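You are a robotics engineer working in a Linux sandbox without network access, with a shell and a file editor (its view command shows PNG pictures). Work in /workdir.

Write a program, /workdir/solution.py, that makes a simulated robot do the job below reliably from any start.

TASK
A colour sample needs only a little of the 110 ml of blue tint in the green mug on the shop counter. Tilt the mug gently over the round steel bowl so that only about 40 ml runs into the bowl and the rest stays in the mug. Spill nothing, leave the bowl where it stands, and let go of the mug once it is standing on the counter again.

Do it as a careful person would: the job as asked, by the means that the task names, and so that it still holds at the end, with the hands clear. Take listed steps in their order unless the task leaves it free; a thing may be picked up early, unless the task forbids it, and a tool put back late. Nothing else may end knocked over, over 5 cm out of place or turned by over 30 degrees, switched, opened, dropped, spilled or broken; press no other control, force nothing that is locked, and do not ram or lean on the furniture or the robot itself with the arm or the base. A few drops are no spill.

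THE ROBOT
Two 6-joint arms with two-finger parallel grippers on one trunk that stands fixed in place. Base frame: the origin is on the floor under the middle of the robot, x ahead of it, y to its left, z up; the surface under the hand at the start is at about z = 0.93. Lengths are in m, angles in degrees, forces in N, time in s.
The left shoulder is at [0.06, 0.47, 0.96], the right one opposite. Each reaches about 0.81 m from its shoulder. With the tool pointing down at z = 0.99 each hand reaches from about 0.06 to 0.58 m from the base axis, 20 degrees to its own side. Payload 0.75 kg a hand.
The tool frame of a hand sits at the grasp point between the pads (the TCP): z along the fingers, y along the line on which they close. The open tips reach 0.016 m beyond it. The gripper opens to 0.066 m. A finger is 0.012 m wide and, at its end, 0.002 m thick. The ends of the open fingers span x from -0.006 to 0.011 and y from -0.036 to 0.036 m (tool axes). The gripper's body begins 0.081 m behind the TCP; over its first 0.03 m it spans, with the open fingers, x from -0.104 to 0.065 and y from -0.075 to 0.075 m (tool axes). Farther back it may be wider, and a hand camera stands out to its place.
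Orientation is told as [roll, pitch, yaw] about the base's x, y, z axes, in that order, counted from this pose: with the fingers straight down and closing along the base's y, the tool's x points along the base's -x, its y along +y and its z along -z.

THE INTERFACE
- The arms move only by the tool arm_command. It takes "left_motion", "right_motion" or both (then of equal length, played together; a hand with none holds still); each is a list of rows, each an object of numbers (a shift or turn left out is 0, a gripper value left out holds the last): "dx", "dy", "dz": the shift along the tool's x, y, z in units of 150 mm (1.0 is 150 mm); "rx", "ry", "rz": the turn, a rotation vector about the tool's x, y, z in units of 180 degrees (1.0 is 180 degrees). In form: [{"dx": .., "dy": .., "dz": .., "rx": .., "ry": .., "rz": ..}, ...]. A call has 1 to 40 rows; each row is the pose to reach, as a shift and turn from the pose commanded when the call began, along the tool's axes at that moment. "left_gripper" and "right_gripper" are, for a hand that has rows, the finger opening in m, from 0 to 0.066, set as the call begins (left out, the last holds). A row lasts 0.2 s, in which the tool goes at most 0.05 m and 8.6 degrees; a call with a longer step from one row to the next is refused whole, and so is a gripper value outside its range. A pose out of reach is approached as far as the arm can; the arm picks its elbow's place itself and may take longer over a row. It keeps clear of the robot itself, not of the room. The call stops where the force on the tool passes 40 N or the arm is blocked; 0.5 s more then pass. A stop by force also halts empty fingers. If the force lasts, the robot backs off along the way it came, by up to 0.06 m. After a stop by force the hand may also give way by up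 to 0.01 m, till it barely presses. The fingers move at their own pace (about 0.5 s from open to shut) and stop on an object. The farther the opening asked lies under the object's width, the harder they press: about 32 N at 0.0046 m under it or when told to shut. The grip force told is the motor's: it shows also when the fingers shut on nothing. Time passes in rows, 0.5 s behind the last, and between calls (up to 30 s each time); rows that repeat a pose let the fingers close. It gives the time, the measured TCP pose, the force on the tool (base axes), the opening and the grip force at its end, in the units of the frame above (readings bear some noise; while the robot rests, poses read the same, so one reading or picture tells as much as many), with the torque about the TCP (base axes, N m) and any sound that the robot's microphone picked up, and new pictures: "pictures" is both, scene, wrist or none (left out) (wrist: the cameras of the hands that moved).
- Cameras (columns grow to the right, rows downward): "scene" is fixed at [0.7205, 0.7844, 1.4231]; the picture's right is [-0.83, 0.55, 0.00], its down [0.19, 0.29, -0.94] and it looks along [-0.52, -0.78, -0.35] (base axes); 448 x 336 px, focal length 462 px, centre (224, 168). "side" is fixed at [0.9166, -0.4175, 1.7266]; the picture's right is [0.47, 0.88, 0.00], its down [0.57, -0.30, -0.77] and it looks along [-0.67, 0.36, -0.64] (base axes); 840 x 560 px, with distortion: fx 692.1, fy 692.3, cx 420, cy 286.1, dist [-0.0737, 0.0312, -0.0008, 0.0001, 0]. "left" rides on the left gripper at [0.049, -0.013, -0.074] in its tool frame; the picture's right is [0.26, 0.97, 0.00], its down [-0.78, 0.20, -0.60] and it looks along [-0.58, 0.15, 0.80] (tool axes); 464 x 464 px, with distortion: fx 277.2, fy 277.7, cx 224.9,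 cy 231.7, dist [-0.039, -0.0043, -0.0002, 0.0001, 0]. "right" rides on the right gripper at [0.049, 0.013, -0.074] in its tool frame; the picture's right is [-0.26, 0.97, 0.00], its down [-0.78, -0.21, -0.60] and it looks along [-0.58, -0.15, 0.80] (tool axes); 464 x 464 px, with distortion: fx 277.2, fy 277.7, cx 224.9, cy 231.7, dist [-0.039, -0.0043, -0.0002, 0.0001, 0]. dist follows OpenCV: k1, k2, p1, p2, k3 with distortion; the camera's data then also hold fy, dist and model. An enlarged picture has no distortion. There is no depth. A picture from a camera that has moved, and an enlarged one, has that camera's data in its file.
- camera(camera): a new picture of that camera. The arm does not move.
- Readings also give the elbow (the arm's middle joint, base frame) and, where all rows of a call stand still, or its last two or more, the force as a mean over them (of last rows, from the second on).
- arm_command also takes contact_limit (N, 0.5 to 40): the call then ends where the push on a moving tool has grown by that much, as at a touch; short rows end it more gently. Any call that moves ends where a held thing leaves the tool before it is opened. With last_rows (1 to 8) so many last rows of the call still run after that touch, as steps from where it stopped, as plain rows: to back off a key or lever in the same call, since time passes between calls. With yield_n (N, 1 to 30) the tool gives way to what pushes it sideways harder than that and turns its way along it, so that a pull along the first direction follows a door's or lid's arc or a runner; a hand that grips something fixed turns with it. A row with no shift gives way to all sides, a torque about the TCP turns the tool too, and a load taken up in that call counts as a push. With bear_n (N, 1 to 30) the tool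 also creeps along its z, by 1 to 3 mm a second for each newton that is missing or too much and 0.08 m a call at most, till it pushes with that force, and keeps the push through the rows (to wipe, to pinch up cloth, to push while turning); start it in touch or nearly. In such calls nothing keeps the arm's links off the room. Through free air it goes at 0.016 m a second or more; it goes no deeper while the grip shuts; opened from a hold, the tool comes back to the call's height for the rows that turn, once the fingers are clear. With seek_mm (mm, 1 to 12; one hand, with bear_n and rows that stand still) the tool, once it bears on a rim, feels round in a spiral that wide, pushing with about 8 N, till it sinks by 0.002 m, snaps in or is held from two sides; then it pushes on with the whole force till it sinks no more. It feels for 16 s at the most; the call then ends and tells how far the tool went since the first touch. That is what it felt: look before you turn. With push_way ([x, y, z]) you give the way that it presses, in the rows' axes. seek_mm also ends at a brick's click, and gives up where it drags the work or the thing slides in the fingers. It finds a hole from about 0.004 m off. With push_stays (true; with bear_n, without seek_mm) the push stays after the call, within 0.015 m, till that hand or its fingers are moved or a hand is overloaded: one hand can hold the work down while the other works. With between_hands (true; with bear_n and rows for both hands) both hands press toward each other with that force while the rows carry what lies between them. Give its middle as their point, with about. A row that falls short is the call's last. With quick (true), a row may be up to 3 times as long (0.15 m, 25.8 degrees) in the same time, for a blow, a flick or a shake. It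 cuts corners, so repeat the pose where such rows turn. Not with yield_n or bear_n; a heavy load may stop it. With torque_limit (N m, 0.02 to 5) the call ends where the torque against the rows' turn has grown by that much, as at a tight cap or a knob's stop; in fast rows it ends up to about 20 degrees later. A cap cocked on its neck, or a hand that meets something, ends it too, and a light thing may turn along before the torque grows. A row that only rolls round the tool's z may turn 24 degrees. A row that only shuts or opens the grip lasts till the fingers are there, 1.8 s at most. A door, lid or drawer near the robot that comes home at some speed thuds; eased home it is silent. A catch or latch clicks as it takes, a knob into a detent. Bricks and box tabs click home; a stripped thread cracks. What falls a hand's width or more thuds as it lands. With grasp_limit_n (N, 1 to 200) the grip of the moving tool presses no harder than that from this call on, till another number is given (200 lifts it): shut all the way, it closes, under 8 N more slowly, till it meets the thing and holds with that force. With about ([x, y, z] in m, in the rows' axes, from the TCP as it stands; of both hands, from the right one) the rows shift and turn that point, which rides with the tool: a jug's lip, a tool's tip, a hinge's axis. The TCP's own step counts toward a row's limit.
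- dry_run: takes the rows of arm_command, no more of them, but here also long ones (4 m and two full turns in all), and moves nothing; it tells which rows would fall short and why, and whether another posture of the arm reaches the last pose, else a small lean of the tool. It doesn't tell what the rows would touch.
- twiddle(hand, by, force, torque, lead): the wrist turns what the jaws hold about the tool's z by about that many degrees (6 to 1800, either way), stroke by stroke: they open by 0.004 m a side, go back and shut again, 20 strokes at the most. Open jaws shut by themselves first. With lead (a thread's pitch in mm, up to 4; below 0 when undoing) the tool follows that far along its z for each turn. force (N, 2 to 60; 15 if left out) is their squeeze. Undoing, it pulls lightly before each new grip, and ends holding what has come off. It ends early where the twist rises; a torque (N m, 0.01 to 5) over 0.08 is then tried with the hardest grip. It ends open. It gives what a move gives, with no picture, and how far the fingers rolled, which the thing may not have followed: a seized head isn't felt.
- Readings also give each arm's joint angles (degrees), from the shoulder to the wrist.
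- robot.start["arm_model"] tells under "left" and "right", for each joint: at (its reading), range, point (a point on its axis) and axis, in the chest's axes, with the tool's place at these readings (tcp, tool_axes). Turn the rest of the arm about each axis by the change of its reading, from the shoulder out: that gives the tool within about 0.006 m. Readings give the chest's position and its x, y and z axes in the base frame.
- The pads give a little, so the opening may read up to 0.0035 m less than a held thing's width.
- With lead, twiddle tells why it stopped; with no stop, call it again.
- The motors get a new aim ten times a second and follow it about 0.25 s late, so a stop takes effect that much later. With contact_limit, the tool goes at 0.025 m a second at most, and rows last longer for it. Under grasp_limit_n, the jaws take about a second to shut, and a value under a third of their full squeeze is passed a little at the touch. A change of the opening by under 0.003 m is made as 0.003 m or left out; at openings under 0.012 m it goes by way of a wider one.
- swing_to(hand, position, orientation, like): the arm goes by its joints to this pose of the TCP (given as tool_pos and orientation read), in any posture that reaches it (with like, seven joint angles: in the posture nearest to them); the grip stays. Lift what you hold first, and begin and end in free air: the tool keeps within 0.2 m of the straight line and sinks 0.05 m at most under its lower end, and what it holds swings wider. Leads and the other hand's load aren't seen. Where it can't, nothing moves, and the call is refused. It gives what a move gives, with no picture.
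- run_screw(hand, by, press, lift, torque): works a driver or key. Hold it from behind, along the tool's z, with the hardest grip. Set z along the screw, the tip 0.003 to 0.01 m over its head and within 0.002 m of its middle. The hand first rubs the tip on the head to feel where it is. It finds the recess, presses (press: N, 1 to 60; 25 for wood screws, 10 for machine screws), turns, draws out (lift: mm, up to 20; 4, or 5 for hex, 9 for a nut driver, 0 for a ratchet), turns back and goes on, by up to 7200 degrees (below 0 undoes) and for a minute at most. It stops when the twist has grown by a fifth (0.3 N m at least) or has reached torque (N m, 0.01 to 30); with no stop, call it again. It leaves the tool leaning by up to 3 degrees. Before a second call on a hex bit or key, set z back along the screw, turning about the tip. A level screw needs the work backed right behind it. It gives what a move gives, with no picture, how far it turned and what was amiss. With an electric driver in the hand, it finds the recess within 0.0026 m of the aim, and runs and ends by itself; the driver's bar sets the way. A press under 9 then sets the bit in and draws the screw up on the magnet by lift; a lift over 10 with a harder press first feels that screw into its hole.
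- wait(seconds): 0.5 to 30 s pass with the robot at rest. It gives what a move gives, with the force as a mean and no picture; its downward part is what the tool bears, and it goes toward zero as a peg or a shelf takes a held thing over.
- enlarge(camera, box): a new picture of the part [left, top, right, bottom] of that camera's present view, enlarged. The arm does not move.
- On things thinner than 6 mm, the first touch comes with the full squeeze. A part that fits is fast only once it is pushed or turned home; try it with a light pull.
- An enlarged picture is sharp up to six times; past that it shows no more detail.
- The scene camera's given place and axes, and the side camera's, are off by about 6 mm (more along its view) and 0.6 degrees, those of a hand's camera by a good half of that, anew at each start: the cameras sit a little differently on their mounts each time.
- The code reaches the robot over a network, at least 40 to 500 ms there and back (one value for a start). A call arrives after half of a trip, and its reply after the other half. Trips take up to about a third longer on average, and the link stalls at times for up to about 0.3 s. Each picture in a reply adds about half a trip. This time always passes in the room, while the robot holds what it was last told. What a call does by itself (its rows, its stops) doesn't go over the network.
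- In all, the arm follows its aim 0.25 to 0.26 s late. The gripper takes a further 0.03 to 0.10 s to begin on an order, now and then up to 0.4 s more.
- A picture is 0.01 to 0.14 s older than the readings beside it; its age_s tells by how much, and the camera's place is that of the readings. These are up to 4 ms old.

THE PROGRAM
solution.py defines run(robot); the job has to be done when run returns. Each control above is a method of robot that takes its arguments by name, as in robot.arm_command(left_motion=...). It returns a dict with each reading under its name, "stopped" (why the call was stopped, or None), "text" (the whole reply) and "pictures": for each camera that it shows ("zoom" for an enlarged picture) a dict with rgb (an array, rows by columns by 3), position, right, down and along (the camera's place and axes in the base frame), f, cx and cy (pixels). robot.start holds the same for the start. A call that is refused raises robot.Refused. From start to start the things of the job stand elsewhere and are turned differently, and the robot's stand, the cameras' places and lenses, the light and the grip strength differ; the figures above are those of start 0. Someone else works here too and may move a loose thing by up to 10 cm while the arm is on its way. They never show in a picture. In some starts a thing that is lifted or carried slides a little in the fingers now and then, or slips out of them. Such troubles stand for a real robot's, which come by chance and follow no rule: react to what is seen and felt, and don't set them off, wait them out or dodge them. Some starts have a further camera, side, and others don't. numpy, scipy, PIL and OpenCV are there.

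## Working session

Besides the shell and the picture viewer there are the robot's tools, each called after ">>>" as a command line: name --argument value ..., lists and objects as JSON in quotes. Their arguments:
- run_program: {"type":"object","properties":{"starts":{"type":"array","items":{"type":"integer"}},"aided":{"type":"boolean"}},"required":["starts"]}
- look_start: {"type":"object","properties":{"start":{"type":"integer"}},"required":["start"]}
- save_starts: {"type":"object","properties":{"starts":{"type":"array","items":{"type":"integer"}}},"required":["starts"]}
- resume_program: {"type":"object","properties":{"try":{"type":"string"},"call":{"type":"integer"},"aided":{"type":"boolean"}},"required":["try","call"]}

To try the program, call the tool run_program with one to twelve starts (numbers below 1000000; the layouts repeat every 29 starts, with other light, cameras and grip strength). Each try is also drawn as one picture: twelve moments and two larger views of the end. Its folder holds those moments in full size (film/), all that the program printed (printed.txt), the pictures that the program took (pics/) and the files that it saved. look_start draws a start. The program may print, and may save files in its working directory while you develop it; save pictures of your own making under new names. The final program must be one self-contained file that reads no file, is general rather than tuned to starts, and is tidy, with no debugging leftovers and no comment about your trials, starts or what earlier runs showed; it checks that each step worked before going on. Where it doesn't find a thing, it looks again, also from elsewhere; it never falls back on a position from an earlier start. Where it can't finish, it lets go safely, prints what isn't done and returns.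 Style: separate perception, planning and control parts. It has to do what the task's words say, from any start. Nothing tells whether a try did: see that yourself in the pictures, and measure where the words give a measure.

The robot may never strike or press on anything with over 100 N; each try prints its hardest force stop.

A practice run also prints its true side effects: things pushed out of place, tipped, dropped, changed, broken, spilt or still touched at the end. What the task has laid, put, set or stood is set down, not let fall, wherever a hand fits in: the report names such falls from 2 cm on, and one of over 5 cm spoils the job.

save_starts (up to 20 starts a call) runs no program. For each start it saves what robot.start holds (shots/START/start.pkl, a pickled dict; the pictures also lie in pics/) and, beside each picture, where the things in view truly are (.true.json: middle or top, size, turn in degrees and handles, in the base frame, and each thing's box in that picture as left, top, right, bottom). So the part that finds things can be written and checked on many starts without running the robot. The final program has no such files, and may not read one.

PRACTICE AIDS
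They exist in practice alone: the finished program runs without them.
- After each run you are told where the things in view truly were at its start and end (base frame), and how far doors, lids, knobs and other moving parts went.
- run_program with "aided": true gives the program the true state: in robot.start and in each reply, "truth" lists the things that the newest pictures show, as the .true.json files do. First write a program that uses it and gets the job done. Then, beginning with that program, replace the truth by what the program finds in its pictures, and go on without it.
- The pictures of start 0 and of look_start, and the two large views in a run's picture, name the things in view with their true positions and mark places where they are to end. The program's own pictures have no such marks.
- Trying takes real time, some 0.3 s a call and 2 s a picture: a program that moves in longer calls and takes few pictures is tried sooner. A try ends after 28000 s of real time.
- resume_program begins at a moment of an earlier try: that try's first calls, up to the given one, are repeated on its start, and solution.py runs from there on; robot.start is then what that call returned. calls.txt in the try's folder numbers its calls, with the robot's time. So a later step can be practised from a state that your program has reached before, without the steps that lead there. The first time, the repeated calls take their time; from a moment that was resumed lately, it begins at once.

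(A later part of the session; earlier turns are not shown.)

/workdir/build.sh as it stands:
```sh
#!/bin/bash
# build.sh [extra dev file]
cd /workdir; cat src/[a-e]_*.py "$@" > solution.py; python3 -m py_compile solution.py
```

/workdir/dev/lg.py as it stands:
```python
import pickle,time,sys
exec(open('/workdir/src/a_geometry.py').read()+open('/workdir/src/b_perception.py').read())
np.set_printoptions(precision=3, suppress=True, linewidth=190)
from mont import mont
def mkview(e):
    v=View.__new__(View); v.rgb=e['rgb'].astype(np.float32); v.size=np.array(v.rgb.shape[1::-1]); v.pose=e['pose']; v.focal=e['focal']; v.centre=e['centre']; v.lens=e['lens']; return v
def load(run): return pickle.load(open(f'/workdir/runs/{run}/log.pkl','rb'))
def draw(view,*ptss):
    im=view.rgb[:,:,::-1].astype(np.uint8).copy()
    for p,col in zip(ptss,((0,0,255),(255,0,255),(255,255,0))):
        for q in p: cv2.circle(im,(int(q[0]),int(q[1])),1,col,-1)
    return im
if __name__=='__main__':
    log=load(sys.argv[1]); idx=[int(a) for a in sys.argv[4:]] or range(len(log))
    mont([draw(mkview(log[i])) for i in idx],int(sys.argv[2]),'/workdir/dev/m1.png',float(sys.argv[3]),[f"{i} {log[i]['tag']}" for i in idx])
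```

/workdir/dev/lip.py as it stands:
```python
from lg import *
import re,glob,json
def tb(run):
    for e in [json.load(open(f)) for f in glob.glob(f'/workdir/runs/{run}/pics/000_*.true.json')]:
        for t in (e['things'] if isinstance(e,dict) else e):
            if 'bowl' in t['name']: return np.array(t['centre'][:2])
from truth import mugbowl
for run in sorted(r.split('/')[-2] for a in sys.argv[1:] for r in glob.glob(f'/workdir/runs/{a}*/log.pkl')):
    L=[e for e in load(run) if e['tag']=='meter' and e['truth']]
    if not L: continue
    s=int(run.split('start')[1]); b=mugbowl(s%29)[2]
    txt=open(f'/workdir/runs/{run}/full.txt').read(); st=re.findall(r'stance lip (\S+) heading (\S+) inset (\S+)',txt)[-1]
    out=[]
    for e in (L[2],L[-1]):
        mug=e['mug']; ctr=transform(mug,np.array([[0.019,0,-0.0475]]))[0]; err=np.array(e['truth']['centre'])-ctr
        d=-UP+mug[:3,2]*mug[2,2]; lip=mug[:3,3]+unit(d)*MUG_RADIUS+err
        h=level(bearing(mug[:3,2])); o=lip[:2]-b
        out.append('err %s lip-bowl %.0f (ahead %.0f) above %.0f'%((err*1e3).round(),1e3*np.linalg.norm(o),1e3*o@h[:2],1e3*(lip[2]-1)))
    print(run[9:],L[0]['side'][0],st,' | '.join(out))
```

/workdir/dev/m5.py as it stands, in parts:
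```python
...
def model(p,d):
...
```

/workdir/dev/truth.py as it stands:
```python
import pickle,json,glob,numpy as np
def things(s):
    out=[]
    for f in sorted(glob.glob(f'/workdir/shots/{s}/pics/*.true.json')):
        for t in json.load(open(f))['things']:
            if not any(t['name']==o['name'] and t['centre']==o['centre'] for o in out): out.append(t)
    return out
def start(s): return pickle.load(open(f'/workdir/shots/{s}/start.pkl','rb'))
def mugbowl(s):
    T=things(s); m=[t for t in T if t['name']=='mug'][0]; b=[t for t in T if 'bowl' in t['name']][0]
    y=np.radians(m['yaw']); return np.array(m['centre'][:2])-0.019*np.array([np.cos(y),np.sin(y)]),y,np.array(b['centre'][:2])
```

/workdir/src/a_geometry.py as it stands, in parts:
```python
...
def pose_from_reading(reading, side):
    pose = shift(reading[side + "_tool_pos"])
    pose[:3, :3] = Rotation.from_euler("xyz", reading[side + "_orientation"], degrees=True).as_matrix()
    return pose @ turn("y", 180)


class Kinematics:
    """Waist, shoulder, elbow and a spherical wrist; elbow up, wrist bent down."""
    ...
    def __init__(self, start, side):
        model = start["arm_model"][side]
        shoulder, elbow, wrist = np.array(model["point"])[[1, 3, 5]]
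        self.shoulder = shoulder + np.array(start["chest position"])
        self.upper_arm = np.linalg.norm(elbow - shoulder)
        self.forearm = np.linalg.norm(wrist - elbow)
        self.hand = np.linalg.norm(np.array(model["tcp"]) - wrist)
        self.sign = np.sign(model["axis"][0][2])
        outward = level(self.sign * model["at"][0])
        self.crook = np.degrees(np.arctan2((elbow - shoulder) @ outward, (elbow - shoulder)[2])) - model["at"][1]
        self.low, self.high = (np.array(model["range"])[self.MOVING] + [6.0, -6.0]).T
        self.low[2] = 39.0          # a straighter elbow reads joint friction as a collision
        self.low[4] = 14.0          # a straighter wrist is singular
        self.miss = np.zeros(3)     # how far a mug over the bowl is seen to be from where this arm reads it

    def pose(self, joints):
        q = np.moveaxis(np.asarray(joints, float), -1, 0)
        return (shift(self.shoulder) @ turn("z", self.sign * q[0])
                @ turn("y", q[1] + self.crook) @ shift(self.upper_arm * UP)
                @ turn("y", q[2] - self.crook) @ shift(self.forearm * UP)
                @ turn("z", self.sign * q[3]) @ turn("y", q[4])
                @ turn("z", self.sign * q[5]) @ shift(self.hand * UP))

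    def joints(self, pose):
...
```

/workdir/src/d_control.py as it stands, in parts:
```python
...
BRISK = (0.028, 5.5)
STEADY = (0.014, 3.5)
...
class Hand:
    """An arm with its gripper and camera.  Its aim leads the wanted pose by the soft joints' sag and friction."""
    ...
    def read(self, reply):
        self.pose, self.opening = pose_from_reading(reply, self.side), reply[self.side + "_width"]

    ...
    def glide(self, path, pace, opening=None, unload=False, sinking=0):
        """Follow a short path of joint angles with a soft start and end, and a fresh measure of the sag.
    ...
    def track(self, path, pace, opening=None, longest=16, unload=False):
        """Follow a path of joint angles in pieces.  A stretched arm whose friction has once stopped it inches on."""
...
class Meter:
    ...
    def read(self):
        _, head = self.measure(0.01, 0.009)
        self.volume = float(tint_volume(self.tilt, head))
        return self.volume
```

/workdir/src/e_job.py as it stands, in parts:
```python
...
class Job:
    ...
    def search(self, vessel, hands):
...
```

```bash
cd /workdir/dev; python3 fr.py 024_start123 left 20 460 | cut -c1-90 | awk '{printf "%s%s", $0, (NR%2? " || ":"\n")}' | sed 's/  */ /g' | head -90; python3 lip.py 024
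```

```text
21 - n 5 q4 84 dq [-0.9 -4.1] lead [-0.4 -0.7] tau [2.2 2.8] F 11 z 1.282 || 22 - n 6 q4 84 dq [9.7 0.8] lead [0.7 0.1] tau [-1.7 -1.6] F 6 z 1.251
24 - n 5 q4 79 dq [-1.3 -5.4] lead [-0.7 -0.7] tau [2.3 2.5] F 10 z 1.280 || 26 - n 6 q4 81 dq [8.3 1.6] lead [ 0.8 -0. ] tau [-2. -2.] F 7 z 1.244
27 - n 5 q4 75 dq [-0.9 -5.8] lead [-1. -0.5] tau [2.7 2.6] F 10 z 1.273 || 29 - n 6 q4 77 dq [8.4 1.8] lead [0.3 0.2] tau [-1.8 -0.3] F 5 z 1.228
31 - n 5 q4 72 dq [-1.3 -5.2] lead [-1. -0.9] tau [2.9 2.8] F 11 z 1.260 || 33 - n 6 q4 73 dq [8.6 1. ] lead [0.4 0.2] tau [-2. -1.] F 4 z 1.210
34 - n 5 q4 67 dq [-1. -5.3] lead [-1.4 -0.4] tau [3.1 2.7] F 10 z 1.242 || 36 - n 6 q4 70 dq [7.8 2.2] lead [ 0.4 -0.1] tau [-2.4 -1.4] F 5 z 1.185
38 - n 5 q4 64 dq [-0.7 -6.1] lead [-1.5 -0.6] tau [3.5 2.5] F 9 z 1.220 || 40 - n 6 q4 65 dq [8.1 1.2] lead [0.1 0.7] tau [-2.2 -1.9] F 7 z 1.161
41 - n 5 q4 61 dq [-0.9 -4.1] lead [-1.7 -0.8] tau [3.9 2.4] F 8 z 1.189 || 43 - n 6 q4 61 dq [7.9 0.2] lead [0.1 0.5] tau [-2.4 -1.9] F 7 z 1.130
47 - n 8 q4 57 dq [-0.8 -4.2] lead [-2.1 -0.5] tau [3.7 1.9] F 7 z 1.154 || 49 - n 8 q4 58 dq [4.1 0.9] lead [0. 0.3] tau [-1.6 -0.3] F 5 z 1.116
52 - n 8 q4 52 dq [-0.5 -5.5] lead [-2.2 -0.3] tau [4.4 1.7] F 9 z 1.146 || 54 - n 8 q4 54 dq [3.1 2. ] lead [ 0.5 -0. ] tau [-2.7 -2.1] F 9 z 1.110
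56 - n 8 q4 48 dq [-0.1 -6.2] lead [-2.1 -0.5] tau [4.1 2.7] F 10 z 1.142 || 58 - n 8 q4 50 dq [4. 1.4] lead [-0.2 0.7] tau [-2.7 -0.5] F 10 z 1.102
61 - n 8 q4 45 dq [-0.8 -5.2] lead [-2.1 -0. ] tau [4. 2.5] F 9 z 1.136 || 63 - n 8 q4 47 dq [3.9 2. ] lead [-0.1 0.3] tau [-1.9 1.4] F 26 z 1.093
65 - n 8 q4 40 dq [-0.3 -6.9] lead [-2.6 0.5] tau [3.8 1.8] F 6 z 1.132 || 67 - n 8 q4 43 dq [3.3 2.6] lead [-0.5 1.1] tau [-1.7 -1.7] F 10 z 1.092
69 - n 8 q4 38 dq [-0.9 -5.2] lead [-2.3 -0. ] tau [3.7 2.5] F 11 z 1.128 || 72 - n 8 q4 38 dq [4.2 0.7] lead [-0.4 1. ] tau [-2.4 -0.9] F 6 z 1.090
73 - n 5 q4 37 dq [-0.3 -1.4] lead [-2.7 0.7] tau [3.9 2.4] F 10 z 1.103 || 76 - n10 q4 43 dq [2.6 5.6] lead [-0.5 1.8] tau [-2.9 -1.7] F 6 z 1.054
78 - n 4 q4 42 dq [-0.4 -0.7] lead [-2.8 0.9] tau [3.9 0.1] F 23 z 1.062 || 80 - n 7 q4 47 dq [0.2 5.2] lead [0.2 0.5] tau [-2.9 -2.1] F 9 z 1.031
81 - n 4 q4 46 dq [-0. -1.5] lead [-2.5 0.2] tau [4.2 2.7] F 10 z 1.040 || 83 - n 6 q4 49 dq [1.2 2.7] lead [0.1 0.7] tau [-3.1 -2.2] F 8 z 1.015
84 - n 5 q4 45 dq [ 0. -3.8] lead [-2.7 1.1] tau [2.9 2.3] F 11 z 1.035 || 86 - n 6 q4 48 dq [1. 3.2] lead [-0.3 1.2] tau [-3. -2.5] F 12 z 1.008
88 - n 5 q4 46 dq [-0.6 -1.8] lead [-2.8 0.6] tau [4.9 1.9] F 11 z 1.023 || 90 - n 4 q4 48 dq [0.2 1.7] lead [-0.2 0.9] tau [-2.8 -2.2] F 10 z 1.013
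91 - n 4 q4 48 dq [-0.2 0.3] lead [-0.8 0.5] tau [-0.7 -1.7] F 14 z 1.013 || 93 H n 6 q4 45 dq [ 0. -3.2] lead [-3.2 0.2] tau [5.6 3.8] F 15 z 1.028
95 H n 5 q4 46 dq [-0. 1.2] lead [-0.9 1.2] tau [-1.1 -0.6] F 2 z 1.022 || 97 H n 7 q4 42 dq [-0.1 -4. ] lead [-3.7 0.5] tau [6.7 3.8] F 13 z 1.043
98 H n 5 q4 45 dq [-0. 2.1] lead [-1.3 0.7] tau [ 1. -0.8] F 15 z 1.031 || 101 H n11 q4 41 dq [-0.9 -3.7] lead [-3.6 -0.3] tau [7.3 4.1] F 14 z 1.052
104 H n11 q4 42 dq [0.2 0.7] lead [-0.9 1. ] tau [-1. 0.3] F 11 z 1.041 || 106 H n 6 q4 41 dq [-3.8 -0.7] lead [-3.4 0.3] tau [7.9 2. ] F 28 z 1.080
108 H n 6 q4 48 dq [0.2 6.7] lead [-0.7 1.3] tau [-1.5 -1.2] F 6 z 1.041 || 110 H n 6 q4 48 dq [-3.1 0. ] lead [-3.1 -0.5] tau [7.1 2.8] F 15 z 1.068
112 H n 5 q4 53 dq [0.1 4.6] lead [-0.5 0.6] tau [-0.9 -1.2] F 7 z 1.042 || 113 H n 6 q4 51 dq [-2.3 -1.3] lead [-3.4 0.1] tau [7.1 2.8] F 15 z 1.068
115 H n 5 q4 58 dq [-0.2 6.1] lead [-1. 0.5] tau [ 0.4 -1. ] F 10 z 1.036 || 117 H n 6 q4 56 dq [-2.6 -1.4] lead [-3.5 0.1] tau [6.9 3.8] F 13 z 1.066
118 H n 5 q4 61 dq [-0.1 5. ] lead [-0.8 0.6] tau [ 0.1 -0.9] F 7 z 1.039 || 120 H n 5 q4 61 dq [-2.5 -0.6] lead [-3.1 -0.6] tau [6.6 3.9] F 13 z 1.062
122 H n 5 q4 65 dq [-0. 3.8] lead [-0.2 0.1] tau [-0.8 -1.1] F 5 z 1.042 || 123 H n 5 q4 63 dq [-1.4 -1.5] lead [-3.2 -0.2] tau [6.6 3.1] F 12 z 1.061
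125 H n 5 q4 68 dq [-0.1 4.6] lead [-1. 0.5] tau [ 0.4 -1.2] F 10 z 1.036 || 126 H n 5 q4 67 dq [-3.1 -0.6] lead [-2.8 -0.7] tau [6.8 3.9] F 13 z 1.064
128 H n 5 q4 70 dq [1. 3.] lead [-0.5 0.3] tau [-0.6 -0.1] F 2 z 1.040 || 130 H n 5 q4 70 dq [-0.1 0.1] lead [-2.8 0.1] tau [5.5 1.4] F 14 z 1.039
132 H n 5 q4 73 dq [-0.4 2.9] lead [-2.8 0.1] tau [ 6. -0.7] F 26 z 1.028 || 135 H n14 q4 76 dq [-0. 2.5] lead [-0.2 0.2] tau [-1.6 -2.7] F 12 z 1.015
137 H n 4 q4 76 dq [-0. 0.] lead [-0.2 0.2] tau [-1.5 0.8] F 10 z 1.014 || 140 - n12 q4 66 dq [ -0.2 -10.3] lead [-2.1 -0.8] tau [4. 2.7] F 9 z 1.069
141 - n 4 q4 62 dq [-1.2 -4. ] lead [-1.9 -1. ] tau [3.9 2.6] F 9 z 1.099 || 142 - n 4 q4 63 dq [1.2 0.8] lead [0.4 0. ] tau [-2.3 -1.3] F 4 z 1.085
144 - n 4 q4 57 dq [-0.3 -5.7] lead [-2.3 0. ] tau [4. 2.7] F 10 z 1.117 || 145 - n 4 q4 60 dq [0.1 2.6] lead [-0. 0.5] tau [-2.3 -2.2] F 9 z 1.102
147 - n 6 q4 59 dq [-7.6 -0.8] lead [-1.9 -0.5] tau [4.5 1.6] F 9 z 1.163 || 149 - n 5 q4 64 dq [1.2 4.7] lead [0.3 0.4] tau [-2.8 -1.9] F 7 z 1.131
150 - n 6 q4 62 dq [-7.3 -1.6] lead [-2.2 0.3] tau [4. 2.7] F 9 z 1.190 || 152 - n 5 q4 68 dq [0.5 5.4] lead [-0. 0.8] tau [-2.6 -2.1] F 8 z 1.161
154 - n 6 q4 67 dq [-8.1 -0.6] lead [-1.6 -0.4] tau [3.7 1.9] F 7 z 1.216 || 155 - n 5 q4 71 dq [1.7 3.6] lead [0.2 0.5] tau [-2.4 -2.4] F 9 z 1.189
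157 - n 6 q4 70 dq [-8.2 -1.1] lead [-1.6 -0.1] tau [3.6 1.9] F 7 z 1.241 || 159 - n 5 q4 75 dq [1.3 5.1] lead [0.3 0.2] tau [-1.7 -2.1] F 9 z 1.212
160 - n 6 q4 74 dq [-8.8 -0.8] lead [-0.9 -0.8] tau [3.1 1. ] F 7 z 1.261 || 162 - n 5 q4 78 dq [2.6 3.7] lead [0.5 0. ] tau [-2.1 -1.8] F 6 z 1.232
164 - n 6 q4 77 dq [-9.1 -1. ] lead [-1.1 -0.7] tau [2.5 2.4] F 9 z 1.278 || 166 - n 5 q4 82 dq [1.9 4.8] lead [ 0.6 -0.1] tau [-1.8 -2.3] F 9 z 1.251
167 - n 6 q4 81 dq [-8.9 -1.1] lead [-0.9 -0.7] tau [2.7 2.6] F 9 z 1.289 || 169 - n 5 q4 85 dq [2.2 4.5] lead [ 0.6 -0. ] tau [-1.9 -2.4] F 9 z 1.265
171 - n 6 q4 84 dq [-9.4 -1.3] lead [-0.7 -0.5] tau [2.1 2. ] F 7 z 1.298 || 172 - n 5 q4 89 dq [2.7 4.7] lead [0.6 0.2] tau [-1.4 -2. ] F 8 z 1.275
181 - n27 q4 78 dq [ 36.7 -10.5] lead [ 0.4 -0.8] tau [-2.7 1.3] F 16 z 1.140 || 184 - n 5 q4 73 dq [-0.2 -4.4] lead [-1.7 -0.7] tau [3.6 2.5] F 9 z 1.162
185 - n 5 q4 74 dq [4.4 0.8] lead [0.2 0.3] tau [-2.3 -1.7] F 6 z 1.127 || 187 - n 5 q4 69 dq [-0.6 -5.3] lead [-1.9 -0.5] tau [3.2 2.6] F 9 z 1.157
188 - n 5 q4 71 dq [4. 1.5] lead [0.3 0.2] tau [-2.4 -2.3] F 9 z 1.120 || 190 - n 5 q4 66 dq [-0.8 -4.9] lead [-1.6 -1.1] tau [4.2 2.9] F 10 z 1.150
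192 - n 5 q4 66 dq [4.8 0.3] lead [0.1 0.2] tau [-2.4 -0.7] F 6 z 1.113 || 193 - n 5 q4 61 dq [-0.6 -4.8] lead [-2. -0.6] tau [4.1 2.4] F 8 z 1.143
195 - n 5 q4 63 dq [3.8 1.5] lead [0.1 0.2] tau [-2.2 -2. ] F 8 z 1.107 || 196 - n 5 q4 58 dq [-0.3 -5.4] lead [-2.2 -0.6] tau [3.8 2.6] F 9 z 1.138
198 - n 5 q4 59 dq [3.8 1.6] lead [-0. 0.] tau [-2.5 -0.5] F 7 z 1.101 || 200 - n 5 q4 54 dq [-0.7 -5.7] lead [-2.1 -0.5] tau [4. 2.4] F 8 z 1.136
201 - n 5 q4 55 dq [4.4 1.6] lead [-0.1 0.4] tau [-2.7 -1.1] F 5 z 1.096 || 203 - n 5 q4 51 dq [-0.8 -4.7] lead [-2. -0.9] tau [3.8 2.4] F 8 z 1.127
205 - n 5 q4 51 dq [ 4.4 -0.2] lead [-0.2 1. ] tau [-2.6 -2. ] F 9 z 1.095 || 207 - n 6 q4 50 dq [-2. -0.4] lead [-2.3 -0.2] tau [4.3 0.6] F 17 z 1.111
209 - n 7 q4 55 dq [0.8 5.3] lead [0.1 0.2] tau [-2.6 -1.3] F 5 z 1.078 || 210 - n 5 q4 54 dq [-1.2 -1.3] lead [-2.5 -0.2] tau [4.3 2.5] F 9 z 1.094
212 - n 6 q4 59 dq [0.1 4.6] lead [0. 0.5] tau [-2.3 -2. ] F 8 z 1.069 || 214 - n 5 q4 58 dq [-0.8 -1.4] lead [-2.7 0.2] tau [4.2 2.7] F 9 z 1.081
216 - n 6 q4 63 dq [-0. 5.1] lead [-0.2 0.4] tau [-2.2 -2.1] F 9 z 1.055 || 217 - n 5 q4 62 dq [-0.8 -1.2] lead [-2.7 -0.1] tau [4.5 2.9] F 10 z 1.066
219 - n 6 q4 66 dq [0. 4.4] lead [-0.1 0. ] tau [-1.8 -2.1] F 9 z 1.043 || 222 - n 9 q4 74 dq [-1.2 8.5] lead [-2.5 1. ] tau [ 3.3 -1.9] F 23 z 1.008
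223 - n 4 q4 76 dq [-0.9 2. ] lead [-2.3 0.6] tau [ 3.2 -2. ] F 23 z 1.005 || 225 - n 4 q4 76 dq [-0.2 0.3] lead [-2.3 0.6] tau [ 3.7 -0.8] F 18 z 1.006
227 H n 8 q4 71 dq [-0.2 -4.5] lead [-0.9 -0.7] tau [1.5 3.8] F 21 z 1.030 || 229 H n 6 q4 72 dq [-0.1 0.5] lead [-2.8 0.5] tau [ 5.3 -0.5] F 23 z 1.027
231 H n 5 q4 68 dq [-0.9 -3.9] lead [-3. -0.6] tau [7.2 4.3] F 15 z 1.055 || 233 H n 5 q4 68 dq [3. 0.5] lead [-0.5 0.2] tau [-0.8 -0.3] F 2 z 1.031
234 H n 5 q4 64 dq [-0.3 -4.5] lead [-2.8 -1.1] tau [6.8 4.2] F 14 z 1.058 || 236 H n 5 q4 64 dq [2.7 0.4] lead [-0.5 0.2] tau [-0.6 0.1] F 3 z 1.036
238 H n 5 q4 60 dq [ 0. -4.7] lead [-3.2 -0.1] tau [6.3 4.1] F 14 z 1.062 || 239 H n 5 q4 62 dq [1.7 2.1] lead [-0.6 0.6] tau [-0.9 -1. ] F 5 z 1.040
241 H n 5 q4 57 dq [-0.1 -4.5] lead [-3.1 -0.5] tau [6.6 4. ] F 13 z 1.065 || 242 H n 5 q4 58 dq [2.1 0.9] lead [-0.6 0.5] tau [-0.7 0.1] F 4 z 1.045
244 H n 5 q4 53 dq [-0.2 -4.7] lead [-3.4 -0. ] tau [6.3 4. ] F 14 z 1.073 || 246 H n 5 q4 55 dq [2. 2.] lead [-0.6 0.1] tau [-1.1 0. ] F 5 z 1.050
248 H n 6 q4 50 dq [ 0.1 -5.5] lead [-3.3 -0.2] tau [6.3 3.2] F 11 z 1.079 || 249 H n 5 q4 52 dq [1.8 2.3] lead [-0.6 0.2] tau [-0.9 -0.3] F 2 z 1.056
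251 H n 5 q4 48 dq [-0. -4.2] lead [-3.2 -0.4] tau [6.2 3.8] F 13 z 1.081 || 253 H n 5 q4 50 dq [1.6 1.8] lead [-0.8 0.1] tau [ 0.4 -0.2] F 4 z 1.060
255 H n 7 q4 47 dq [-0.5 -2.2] lead [-3.3 -0.5] tau [6.2 2.5] F 12 z 1.086 || 257 H n 7 q4 49 dq [1.1 1.6] lead [-0.6 -0.1] tau [-0.4 0.1] F 3 z 1.081
259 H n 6 q4 44 dq [-0.2 -4.3] lead [-3.3 -0.7] tau [6.3 1.3] F 24 z 1.112 || 261 H n 5 q4 46 dq [0.9 1.4] lead [-1.1 -0.1] tau [-1.1 1.9] F 27 z 1.102
262 H n 6 q4 44 dq [-0.5 -2.1] lead [-3.7 -0.4] tau [6.7 1.7] F 22 z 1.125 || 264 H n 5 q4 46 dq [-0. 2.2] lead [-1.2 0.2] tau [0.1 0. ] F 2 z 1.121
266 H n 5 q4 44 dq [-0.3 -1.2] lead [-4.2 0.1] tau [7.5 2.2] F 21 z 1.138 || 268 H n 6 q4 50 dq [-0.2 5.3] lead [-1.5 0.4] tau [ 0.7 -0.4] F 8 z 1.119
269 H n 5 q4 48 dq [-0.2 -2.2] lead [-4. -0.2] tau [7.2 1.9] F 22 z 1.141 || 271 H n 6 q4 50 dq [1.5 2. ] lead [-0.8 0.2] tau [-0.7 -0.6] F 4 z 1.124
273 H n 4 q4 49 dq [-0.2 -0.4] lead [-3.4 -0.9] tau [6.1 3.5] F 12 z 1.131 || 274 H n 5 q4 50 dq [0.5 1. ] lead [-0.8 -0.1] tau [-1.5 -0.6] F 3 z 1.120
277 H n 5 q4 48 dq [ 0.1 -1.7] lead [-3.6 -1.2] tau [6.9 3.8] F 13 z 1.129 || 278 H n 6 q4 49 dq [1.6 0.8] lead [-0.7 -0.1] tau [-1.5 -1.3] F 6 z 1.111
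280 H n 4 q4 48 dq [-0.1 -1.1] lead [-3.5 -0.5] tau [5.8 3.9] F 15 z 1.118 || 282 H n 5 q4 49 dq [0.5 1.2] lead [-1. 0.4] tau [-0.9 -0.9] F 5 z 1.105
284 H n 6 q4 48 dq [-0.2 -0.9] lead [-4.3 -0.2] tau [7.8 2.7] F 18 z 1.109 || 286 H n 6 q4 52 dq [-0. 3.5] lead [-2.4 0.6] tau [ 2.7 -0.5] F 18 z 1.094
288 H S n 7 q4 51 dq [ 0. -1.1] lead [-6.2 -0.1] tau [0.4 1.1] F 8 z 1.101 || 290 H n 6 q4 49 dq [-0.1 -1.5] lead [-5. -1.7] tau [15.1 5.4] F 34 z 1.110
291 H S n 4 q4 49 dq [ 0. -0.2] lead [-2.2 -0.8] tau [ 0.1 -0.8] F 9 z 1.110 || 293 H n 5 q4 48 dq [-0. -0.6] lead [-3.7 -0.5] tau [10.4 4.6] F 19 z 1.112
295 H S n 7 q4 45 dq [-0.2 -3.2] lead [-7. -4.] tau [-0.3 -1. ] F 9 z 1.121 || 296 H S n 5 q4 46 dq [-0. 0.7] lead [-3.9 -0.8] tau [ 0.2 -0.6] F 8 z 1.118
297 H S n 5 q4 46 dq [0. 0.4] lead [-3.9 -0.5] tau [ 0.6 -0.5] F 9 z 1.114 || 299 H S n 5 q4 47 dq [-0.1 0.4] lead [-3.9 -0.5] tau [ 0.1 -0.7] F 8 z 1.112
300 H S n 5 q4 47 dq [0.1 0. ] lead [-4. -0.1] tau [ 0.8 -0.4] F 9 z 1.109 || 302 H S n 5 q4 47 dq [-0. 0.3] lead [-3.9 -0.4] tau [ 0.6 -0.6] F 10 z 1.107
303 H n 5 q4 47 dq [-0. -0.1] lead [-3.9 0. ] tau [9.4 2.3] F 30 z 1.108 || 305 H S n 7 q4 45 dq [-0.3 -1. ] lead [-7.6 -4.1] tau [-1. -1.2] F 8 z 1.110
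306 H S n 5 q4 47 dq [0. 1.1] lead [-4.1 -0.7] tau [0.5 0.8] F 6 z 1.102 || 307 H S n 5 q4 47 dq [0.1 0.2] lead [-4.2 0.2] tau [1.2 0.9] F 4 z 1.099
309 H S n 5 q4 47 dq [-0. 0.4] lead [-4.1 0. ] tau [-0.3 2.4] F 27 z 1.095 || 310 H S n 5 q4 48 dq [-0. 0.4] lead [-4.1 0. ] tau [0. 2.9] F 30 z 1.092
311 H S n 5 q4 48 dq [0.1 0.6] lead [-4.2 -0.2] tau [-0.4 2.7] F 30 z 1.086 || Traceback (most recent call last):
  File "/workdir/dev/lip.py", line 14, in <module>
    for e in (L[2],L[-1]):
              ~^^^
IndexError: list index out of range
```

```bash
cd /workdir; python3 - <<'E'
import glob,re,numpy as np
for f in sorted(glob.glob('runs/0[12]*/full.txt')):
    Q=[]
    for l in open(f):
        m=re.search(r'F(\d+) q \[(.*)\]',l)
        if m: Q.append([float(m[1])]+[float(x) for x in m[2].split()])
    if Q:
        Q=np.array(Q); i=Q[:,2].argmax()
        if Q[i,2]>=31: print(f[5:-9],'max q2',Q[i,1:].astype(int),'n>=36:',(Q[:,2]>=36).sum(),'maxF',Q[:,0].max(),'stops',open(f).read().count('was stopped'))
E
grep -A25 "stance" runs/021_start7/full.txt | grep hold | cut -c1-120 | head -12; grep -B8 -A14 "stance" runs/022_start1/full.txt | grep hold | cut -c1-120 | head -14; python3 - <<'E'
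import pickle
S=pickle.load(open('/workdir/shots/0/start.pkl','rb')); print(S['arm_model']['left'])
E
```

```text
016_start29 max q2 [  59   34   54  -51   35 -154] n>=36: 0 maxF 29.0 stops 0
017_start29 max q2 [  59   36   54  -61   31 -143] n>=36: 4 maxF 29.0 stops 0
017_start4 max q2 [  62   35   42  -18  112 -102] n>=36: 0 maxF 36.0 stops 0
018_start26 max q2 [46 32 52 31 41 95] n>=36: 0 maxF 33.0 stops 0
019_start116 max q2 [  59   38   44  -35   44 -170] n>=36: 3 maxF 34.0 stops 0
019_start117 max q2 [  58   40   35   -4   93 -154] n>=36: 2 maxF 35.0 stops 0
019_start123 max q2 [ 25  48  18  16 105 129] n>=36: 3 maxF 32.0 stops 0
019_start124 max q2 [ 62  53  13  12 118  89] n>=36: 7 maxF 35.0 stops 1
019_start136 max q2 [  61   36   45  -13   83 -148] n>=36: 1 maxF 35.0 stops 0
019_start137 max q2 [ 30  42  34  13  89 141] n>=36: 1 maxF 33.0 stops 0
019_start139 max q2 [  60   37   51  -55   34 -149] n>=36: 3 maxF 34.0 stops 0
019_start142 max q2 [  54   34   47   -9   83 -153] n>=36: 0 maxF 36.0 stops 0
019_start143 max q2 [  54   42   31   -4  102 -160] n>=36: 1 maxF 34.0 stops 0
020_start117 max q2 [ 47  34  47  12  82 147] n>=36: 0 maxF 35.0 stops 0
020_start123 max q2 [ 25  45  25  18 101 128] n>=36: 15 maxF 38.0 stops 6
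020_start124 max q2 [ 49  34  48  14  84 139] n>=36: 0 maxF 34.0 stops 0
020_start137 max q2 [ 45  36  45 -26  96 -99] n>=36: 1 maxF 30.0 stops 0
020_start139 max q2 [  60   34   55  -53   32 -157] n>=36: 0 maxF 33.0 stops 0
020_start26 max q2 [  57   38   40   -7   87 -164] n>=36: 2 maxF 38.0 stops 0
021_start0 max q2 [  59   36   50  -45   34 -160] n>=36: 2 maxF 31.0 stops 0
021_start1 max q2 [  57   36   43  -11   89 -140] n>=36: 1 maxF 33.0 stops 0
021_start123 max q2 [  59   40   47  -54   41 -148] n>=36: 19 maxF 36.0 stops 7
021_start137 max q2 [  54   38   42  -10   78 -159] n>=36: 9 maxF 34.0 stops 0
021_start26 max q2 [ 41  37  42   8 118  17] n>=36: 4 maxF 35.0 stops 0
021_start27 max q2 [  57   35   45   -8   89 -143] n>=36: 0 maxF 32.0 stops 0
021_start7 max q2 [  59   39   44  -44  100 -125] n>=36: 16 maxF 36.0 stops 0
022_start1 max q2 [  63   37   48  -46   41 -159] n>=36: 6 maxF 35.0 stops 0
022_start123 max q2 [  58   40   46  -53   41 -150] n>=36: 11 maxF 40.0 stops 13
023_start123 max q2 [ 22  38  47  26  85 122] n>=36: 9 maxF 33.0 stops 0
024_start123 max q2 [  56   38   49  -43   32 -160] n>=36: 8 maxF 34.0 stops 13
024_start137 max q2 [  53   38   43   -8   78 -161] n>=36: 9 maxF 38.0 stops 0
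 154   hold r34.1 d17.2 lean -22.9/-0.6 az59 w7.5 tilt 54.6 true 60 F26 q [  60   38   51  -61   45 -153]
 161   hold r34.1 d17.2 lean -22.8/-0.5 az59 w7.5 tilt 58.0 true 63 F24 q [  60   38   54  -68   44 -147]
 164   hold r34.1 d17.2 lean -22.8/-0.5 az59 w7.5 tilt 60.7 true 65 F34 q [  61   37   58  -75   43 -142]
 167   hold r34.1 d17.2 lean -22.8/-0.5 az59 w7.5 tilt 63.8 true 68 F33 q [  61   36   60  -80   43 -137]
 170   hold r34.2 d17.1 lean -22.7/-0.4 az59 w7.5 tilt 66.3 true 71 F32 q [  62   36   62  -86   44 -133]
 173   hold r34.1 d17.2 lean -22.7/-0.5 az59 w7.3 tilt 68.9 true 73 F28 q [  62   36   63  -90   44 -129]
 175   hold r34.2 d17.1 lean -22.7/-0.4 az59 w7.3 tilt 70.1 true 74 F18 q [  62   36   64  -93   45 -127]
 178   hold r34.2 d17.0 lean -22.7/-0.3 az59 w7.3 tilt 70.2 true 74 F18 q [  62   36   64  -93   45 -127]
 180   hold r34.2 d17.1 lean -22.8/-0.3 az59 w7.3 tilt 70.6 true 75 F10 q [  62   36   64  -94   45 -126]
 182   hold r34.2 d17.1 lean -22.7/-0.3 az59 w7.3 tilt 71.4 true 76 F8 q [  62   36   65  -96   45 -125]
 185   hold r34.2 d17.1 lean -22.7/-0.3 az59 w7.3 tilt 71.8 true 76 F7 q [  63   36   65  -96   46 -125]
 189   hold r34.2 d17.1 lean -22.8/-0.2 az59 w7.3 tilt 54.7 true 60 F20 q [  60   38   51  -61   46 -154]
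  55   hold r34.7 d16.1 lean -19.1/-1.7 az73 w5.9 tilt 27.0 true 30 F21 q [  64   27   59  -43   88 -122]
  58   hold r34.6 d16.3 lean -19.3/-1.8 az72 w5.9 tilt 39.9 true 43 F31 q [  68   31   52  -49   70 -143]
  62   hold r34.7 d16.2 lean -19.2/-1.7 az72 w5.9 tilt 51.1 true 54 F32 q [  66   36   49  -47   43 -158]
  66   hold r34.7 d16.0 lean -19.2/-1.6 az72 w5.9 tilt 51.7 true 55 F18 q [  63   36   51  -47   39 -158]
  68   hold r34.7 d16.0 lean -19.1/-1.6 az72 w5.9 tilt 51.5 true 55 F34 q [  63   37   48  -46   41 -159]
  73   hold r34.7 d16.1 lean -19.2/-1.5 az72 w5.9 tilt 54.0 true 57 F35 q [  64   37   55  -55   36 -150]
  77   hold r34.7 d16.1 lean -19.1/-1.6 az72 w5.9 tilt 59.1 true 62 F32 q [  64   34   59  -66   33 -141]
  79   hold r34.8 d15.9 lean -19.0/-1.5 az72 w5.9 tilt 61.3 true 64 F31 q [  65   33   61  -72   33 -136]
  81   hold r34.7 d16.0 lean -19.1/-1.5 az72 w5.9 tilt 63.8 true 66 F31 q [  65   33   64  -81   32 -127]
  84   hold r34.8 d15.9 lean -18.9/-1.4 az72 w5.9 tilt 66.5 true 68 F29 q [  65   33   66  -88   33 -121]
  86   hold r34.6 d16.2 lean -19.1/-1.5 az72 w5.9 tilt 65.9 true 68 F11 q [  65   33   66  -87   33 -122]
{'at': [-0.15, -19.2, 0.0, 90.83, 0.09, 108.89, -0.21], 'range': [[-175.0, 175.0], [-104.0, 70.0], [0.0, 0.0], [2.0, 178.0], [-175.0, 175.0], [-105.0, 126.0], [-175.0, 175.0]], 'point': [[0.06, 0.47, -0.048], [0.06, 0.47, 0.0], [0.06, 0.47, 0.0], [0.0176, 0.4699, 0.3029], [0.2074, 0.4704, 0.3659], [0.3023, 0.4706, 0.3974], [0.3014, 0.4705, 0.2927]], 'axis': [[0.0, 0.0, -1.0], [-0.0027, 1.0, 0.0], [0.0, 0.0, 0.0], [-0.0027, 1.0, 0.0], [-0.949, -0.0025, -0.3152], [-0.0021, 1.0, -0.0015], [0.0091, 0.0016, 1.0]], 'slides': [False, False, False, False, False, False, False], 'tcp': [0.3006, 0.4703, 0.1977], 'tool_axes': [[-1.0, 0.0007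, 0.0083], [0.0007, 1.0, -0.0016], [-0.0083, -0.0016, -1.0]]}
```

```bash
cd /workdir; grep -n "" runs/024_start123/calls.txt | awk -F: '$1>195 && $1<208' | cut -c1-110; cat > dev/x1.py <<'E'

import pickle
np.set_printoptions(precision=1, suppress=True, linewidth=170)
def jac(arm,q):
    T=arm.pose(q); J=[]
    for k in range(6):
        d=np.zeros(6); d[k]=.01; U=arm.pose(q+d)
        J.append(np.r_[(U-T)[:3,3],Rotation.from_matrix(U[:3,:3]@T[:3,:3].T).as_rotvec()]/np.radians(.01))
    return np.array(J).T
def run(robot):
    arm=Kinematics(MODEL,'left'); r=robot.start
    q=arm.joints(pose_from_reading(r,'left')); aim=q.copy(); q0=q.copy()
    def show(r,tag):
        T=pose_from_reading(r,'left'); q=arm.joints(T); F=np.array(r['left_ft_force'])
        print(tag,'q',q,'lead',(aim-q)[1:3],'tau',(jac(arm,q).T@np.r_[F,np.cross(-arm.hand*T[:3,2],F)])[:3],'F',F,'z %.3f'%T[2,3],r['stopped'] and 'STOP'); return q
    show(r,'start'); show(robot.wait(seconds=2),'wait')
    for l2,l3 in [(-1,-.2),(-2,-.4),(-3,-.6),(-4,-.9),(-5,-1.2),(-6,-1.5),(-7,-1.8),(-8,-2.2),(-9,-2.6),(-6,-1.5),(-3,-.6)]:
        new=q0+[0,l2,l3,0,0,0]
        st=np.linalg.inv(arm.pose(aim))@arm.pose(np.linspace(aim,new,4)[1:])
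        rows=np.hstack([st[:,:3,3]/.15,Rotation.from_matrix(st[:,:3,:3]).as_rotvec()/np.pi])
        r=robot.arm_command(left_motion=[dict(zip(("dx","dy","dz","rx","ry","rz"),row)) for row in rows.tolist()]); aim=new
        q=show(r,'%.0f'%l2)
        if r['stopped']: aim=q.copy()
E
python3 - <<'E'
import pickle
S=pickle.load(open('/workdir/shots/0/start.pkl','rb'))
open('/workdir/dev/model.py','w').write('\nMODEL='+repr({'arm_model':S['arm_model'],'chest position':list(map(float,S['chest position']))})+'\n')
E
./build.sh dev/model.py dev/x1.py; grep -n -i "stop" runs/024_start123/calls.txt | head -3 | cut -c1-200
```

```text
196:196 281.9 s enlarge
197:197 282.4 s enlarge
198:198 282.6 s enlarge
199:199 284.5 s arm_command
200:200 286.3 s arm_command
201:201 288.4 s arm_command
202:202 290.4 s arm_command
203:203 291.2 s arm_command
204:204 292.9 s arm_command
205:205 292.9 s enlarge
206:206 294.7 s arm_command
207:207 295.9 s arm_command
```

>>> resume_program --try "024_start123" --call 201

```text
start 123: the program ran to its end; ended at 305 s after 12 calls; force stops 7, the hardest at 40 N; side effects: mug tipped; mug is still touched; mug does not stay where it was left; picture: runs/025_start123/film.png
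truly, at the start (base frame, m): mug middle [0.512, 0.189, 0.977], turned 84.0 degrees; cleaner bowl middle [0.436, -0.102, 0.965], turned -34.0 degrees; coat button middle [0.66, -0.49, 0.937], turned 0.0 degrees; coat button middle [0.66, -0.53, 0.937], turned 0.0 degrees; ribbon reel middle [0.675, 0.516, 0.944], turned 0.0 degrees; coat button middle [0.66, -0.57, 0.937], turned 0.0 degrees; ribbon reel middle [0.675, 0.401, 0.944], turned 0.0 degrees; button blank middle [0.663, -0.36, 0.937], turned 0.0 degrees; coat button middle [0.66, -0.61, 0.937], turned 0.0 degrees
truly, at the end (base frame, m): mug middle [0.507, -0.126, 1.095], turned -37.0 degrees; cleaner bowl middle [0.436, -0.102, 0.965], turned -34.0 degrees; leather luggage tag middle [0.67, -0.145, 0.931], turned 90.0 degrees; brass eyelet middle [0.685, -0.024, 0.936], turned 0.0 degrees; eyelet dish middle [0.685, 0.0, 0.941], turned 90.0 degrees; brass eyelet middle [0.685, 0.022, 0.936], turned 0.0 degrees; button blank middle [0.663, -0.3, 0.937], turned 0.0 degrees; wool cone middle [0.675, 0.141, 0.99], turned 0.0 degrees; leather disc middle [0.706, -0.3, 0.935], turned 0.0 degrees; blank dish middle [0.685, -0.325, 0.941], turned 90.0 degrees; button blank middle [0.663, -0.36, 0.937], turned 0.0 degrees; leather disc middle [0.706, -0.36, 0.935], turned 0.0 degrees; eyelet press lever middle [0.882, -0.1, 1.247], turned to -0.0 degrees (shut 0.0, open 55.0); wool cone middle [0.675, 0.256, 0.99], turned 0.0 degrees; wool winder crank middle [0.835, 0.11, 0.985], turned to -0.0 degrees (shut 0.0, open 360.0); eyelet press ram middle [0.92, -0.1, 1.069], slid to 0.0 (shut 0.0, open 0.037)
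truly, parts that move: wool winder crank turns from 0 (shut) to 360 (open) degrees: -0 at the start, -0 to -0 on the way, -0 at the end; wool winder turntable turns from 0 (shut) to 360 (open) degrees: -0 at the start, -0 to -0 on the way, -0 at the end; ribbon meter crank turns from 0 (shut) to 360 (open) degrees: -0 at the start, -0 to -0 on the way, -0 at the end; eyelet press lever turns from 0 (shut) to 55 (open) degrees: -0 at the start, -0 to -0 on the way, -0 at the end; eyelet press ram slides from 0 (shut) to 37 (open) mm: 0 at the start, 0 to 0 on the way, 0 at the end
start q [  56.2   37.9   50.7  -46.3   30.8 -158.2] lead [0. 0.] tau [-0.5 -0.2  0.7] F [-3.4  6.9 -2.6] z 1.101 STOP
wait q [  56.1   38.1   50.5  -46.    30.7 -158.4] lead [-0.1  0.1] tau [-0.1  0.   0.8] F [-4.1  6.4 -3. ] z 1.100 None
-1 q [  56.1   38.1   50.5  -46.4   30.8 -157.7] lead [-1.2 -0. ] tau [ 0.9  2.9 -0. ] F [  7.1 -13.5   0.5] z 1.100 None
-2 q [  56.1   37.9   50.9  -46.8   30.5 -157.6] lead [-2.  -0.6] tau [-0.6  6.6  1.4] F [ 12.7 -16.8  -4.2] z 1.100 None
-3 q [  56.1   37.9   50.8  -46.3   30.8 -157.9] lead [-3.  -0.7] tau [-0.3  7.6  4. ] F [  1.8  -1.8 -13.4] z 1.100 None
-4 q [  56.1   37.9   50.5  -46.1   30.7 -158.1] lead [-4.  -0.7] tau [ 0.5 11.3  3.8] F [ 12.3 -20.  -12.1] z 1.102 None
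-5 q [  56.1   37.8   50.5  -46.4   30.9 -157.8] lead [-4.9 -1.1] tau [-0.2  0.3  1.2] F [-4.8  7.8 -4.2] z 1.103 STOP
-6 q [  56.1   37.8   50.4  -45.9   30.8 -158.4] lead [-5.8 -1.2] tau [-0.   0.5  0.4] F [-0.6  0.9 -1.4] z 1.105 STOP
-7 q [  56.1   37.8   49.9  -45.9   31.1 -158.3] lead [-6.8 -1. ] tau [-0.8  0.2  1.1] F [-4.   8.7 -4.2] z 1.108 STOP
-8 q [  56.1   37.8   49.8  -46.4   31.1 -157.9] lead [-7.8 -1.4] tau [-0.4  0.1  1. ] F [-4.2  7.6 -3.7] z 1.109 STOP
-9 q [  56.1   37.8   49.9  -46.9   31.  -157.5] lead [-8.8 -1.8] tau [-0.   1.1 -0.3] F [ 4.5 -6.6  1.2] z 1.109 STOP
-6 q [  56.    37.8   49.2  -45.1   31.3 -159.1] lead [-5.9 -0.1] tau [-0.8 14.7  4.9] F [ 19.1 -25.8 -14.7] z 1.111 None
-3 q [  56.1   37.8   49.4  -45.7   31.3 -158.9] lead [-2.8  0.6] tau [ 0.5  0.3 -0.7] F [ 3.6 -7.1  2.7] z 1.111 STOP
```

```bash
cd /workdir; cat > dev/x2.py <<'E'

np.set_printoptions(precision=1, suppress=True, linewidth=170)
def jac(arm,q):
    T=arm.pose(q); J=[]
    for k in range(6):
        d=np.zeros(6); d[k]=.01; U=arm.pose(q+d)
        J.append(np.r_[(U-T)[:3,3],Rotation.from_matrix(U[:3,:3]@T[:3,:3].T).as_rotvec()]/np.radians(.01))
    return np.array(J).T
def run(robot):
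  for side in ('left','right'):
    h=Hand(robot,side); o=side[0]; s=h.arm.sign*(-1 if side=='left' else 1)
    last={}; rd=h.read
    def read(r): last['r']=r; rd(r)
    h.read=read
    def tau():
        F=np.array(last['r'][side+'_ft_force']); return (jac(h.arm,h.joints).T@np.r_[F,np.cross(-h.arm.hand*h.pose[:3,2],F)])[1]
    try:
      for q2,q4 in ((25,55),(40,42),(55,28),(66,20)):
        g=np.array([s*55,q2,q4,0,15,0.]); h.track(np.linspace(h.joints,g-[0,3,3,0,0,0],10),BRISK,longest=34)
        h.glide(np.array([h.joints,g]),STEADY,sinking=1); a=tau(); q=h.joints
        h.glide(np.array([h.joints,g-[0,4,2,0,0,0]]),STEADY,sinking=-1); o+=' | %.1f %.1f dq %.1f'%(a,tau(),h.joints[1]-q[1])
    except Trouble as e: o+=' T'
    print(o)
    try: h.track(np.linspace(h.joints,[0,-20,70,0,50,0],10),BRISK,longest=34)
    except Trouble as e: pass
E
./build.sh dev/x2.py
```

```text
(no output)
```

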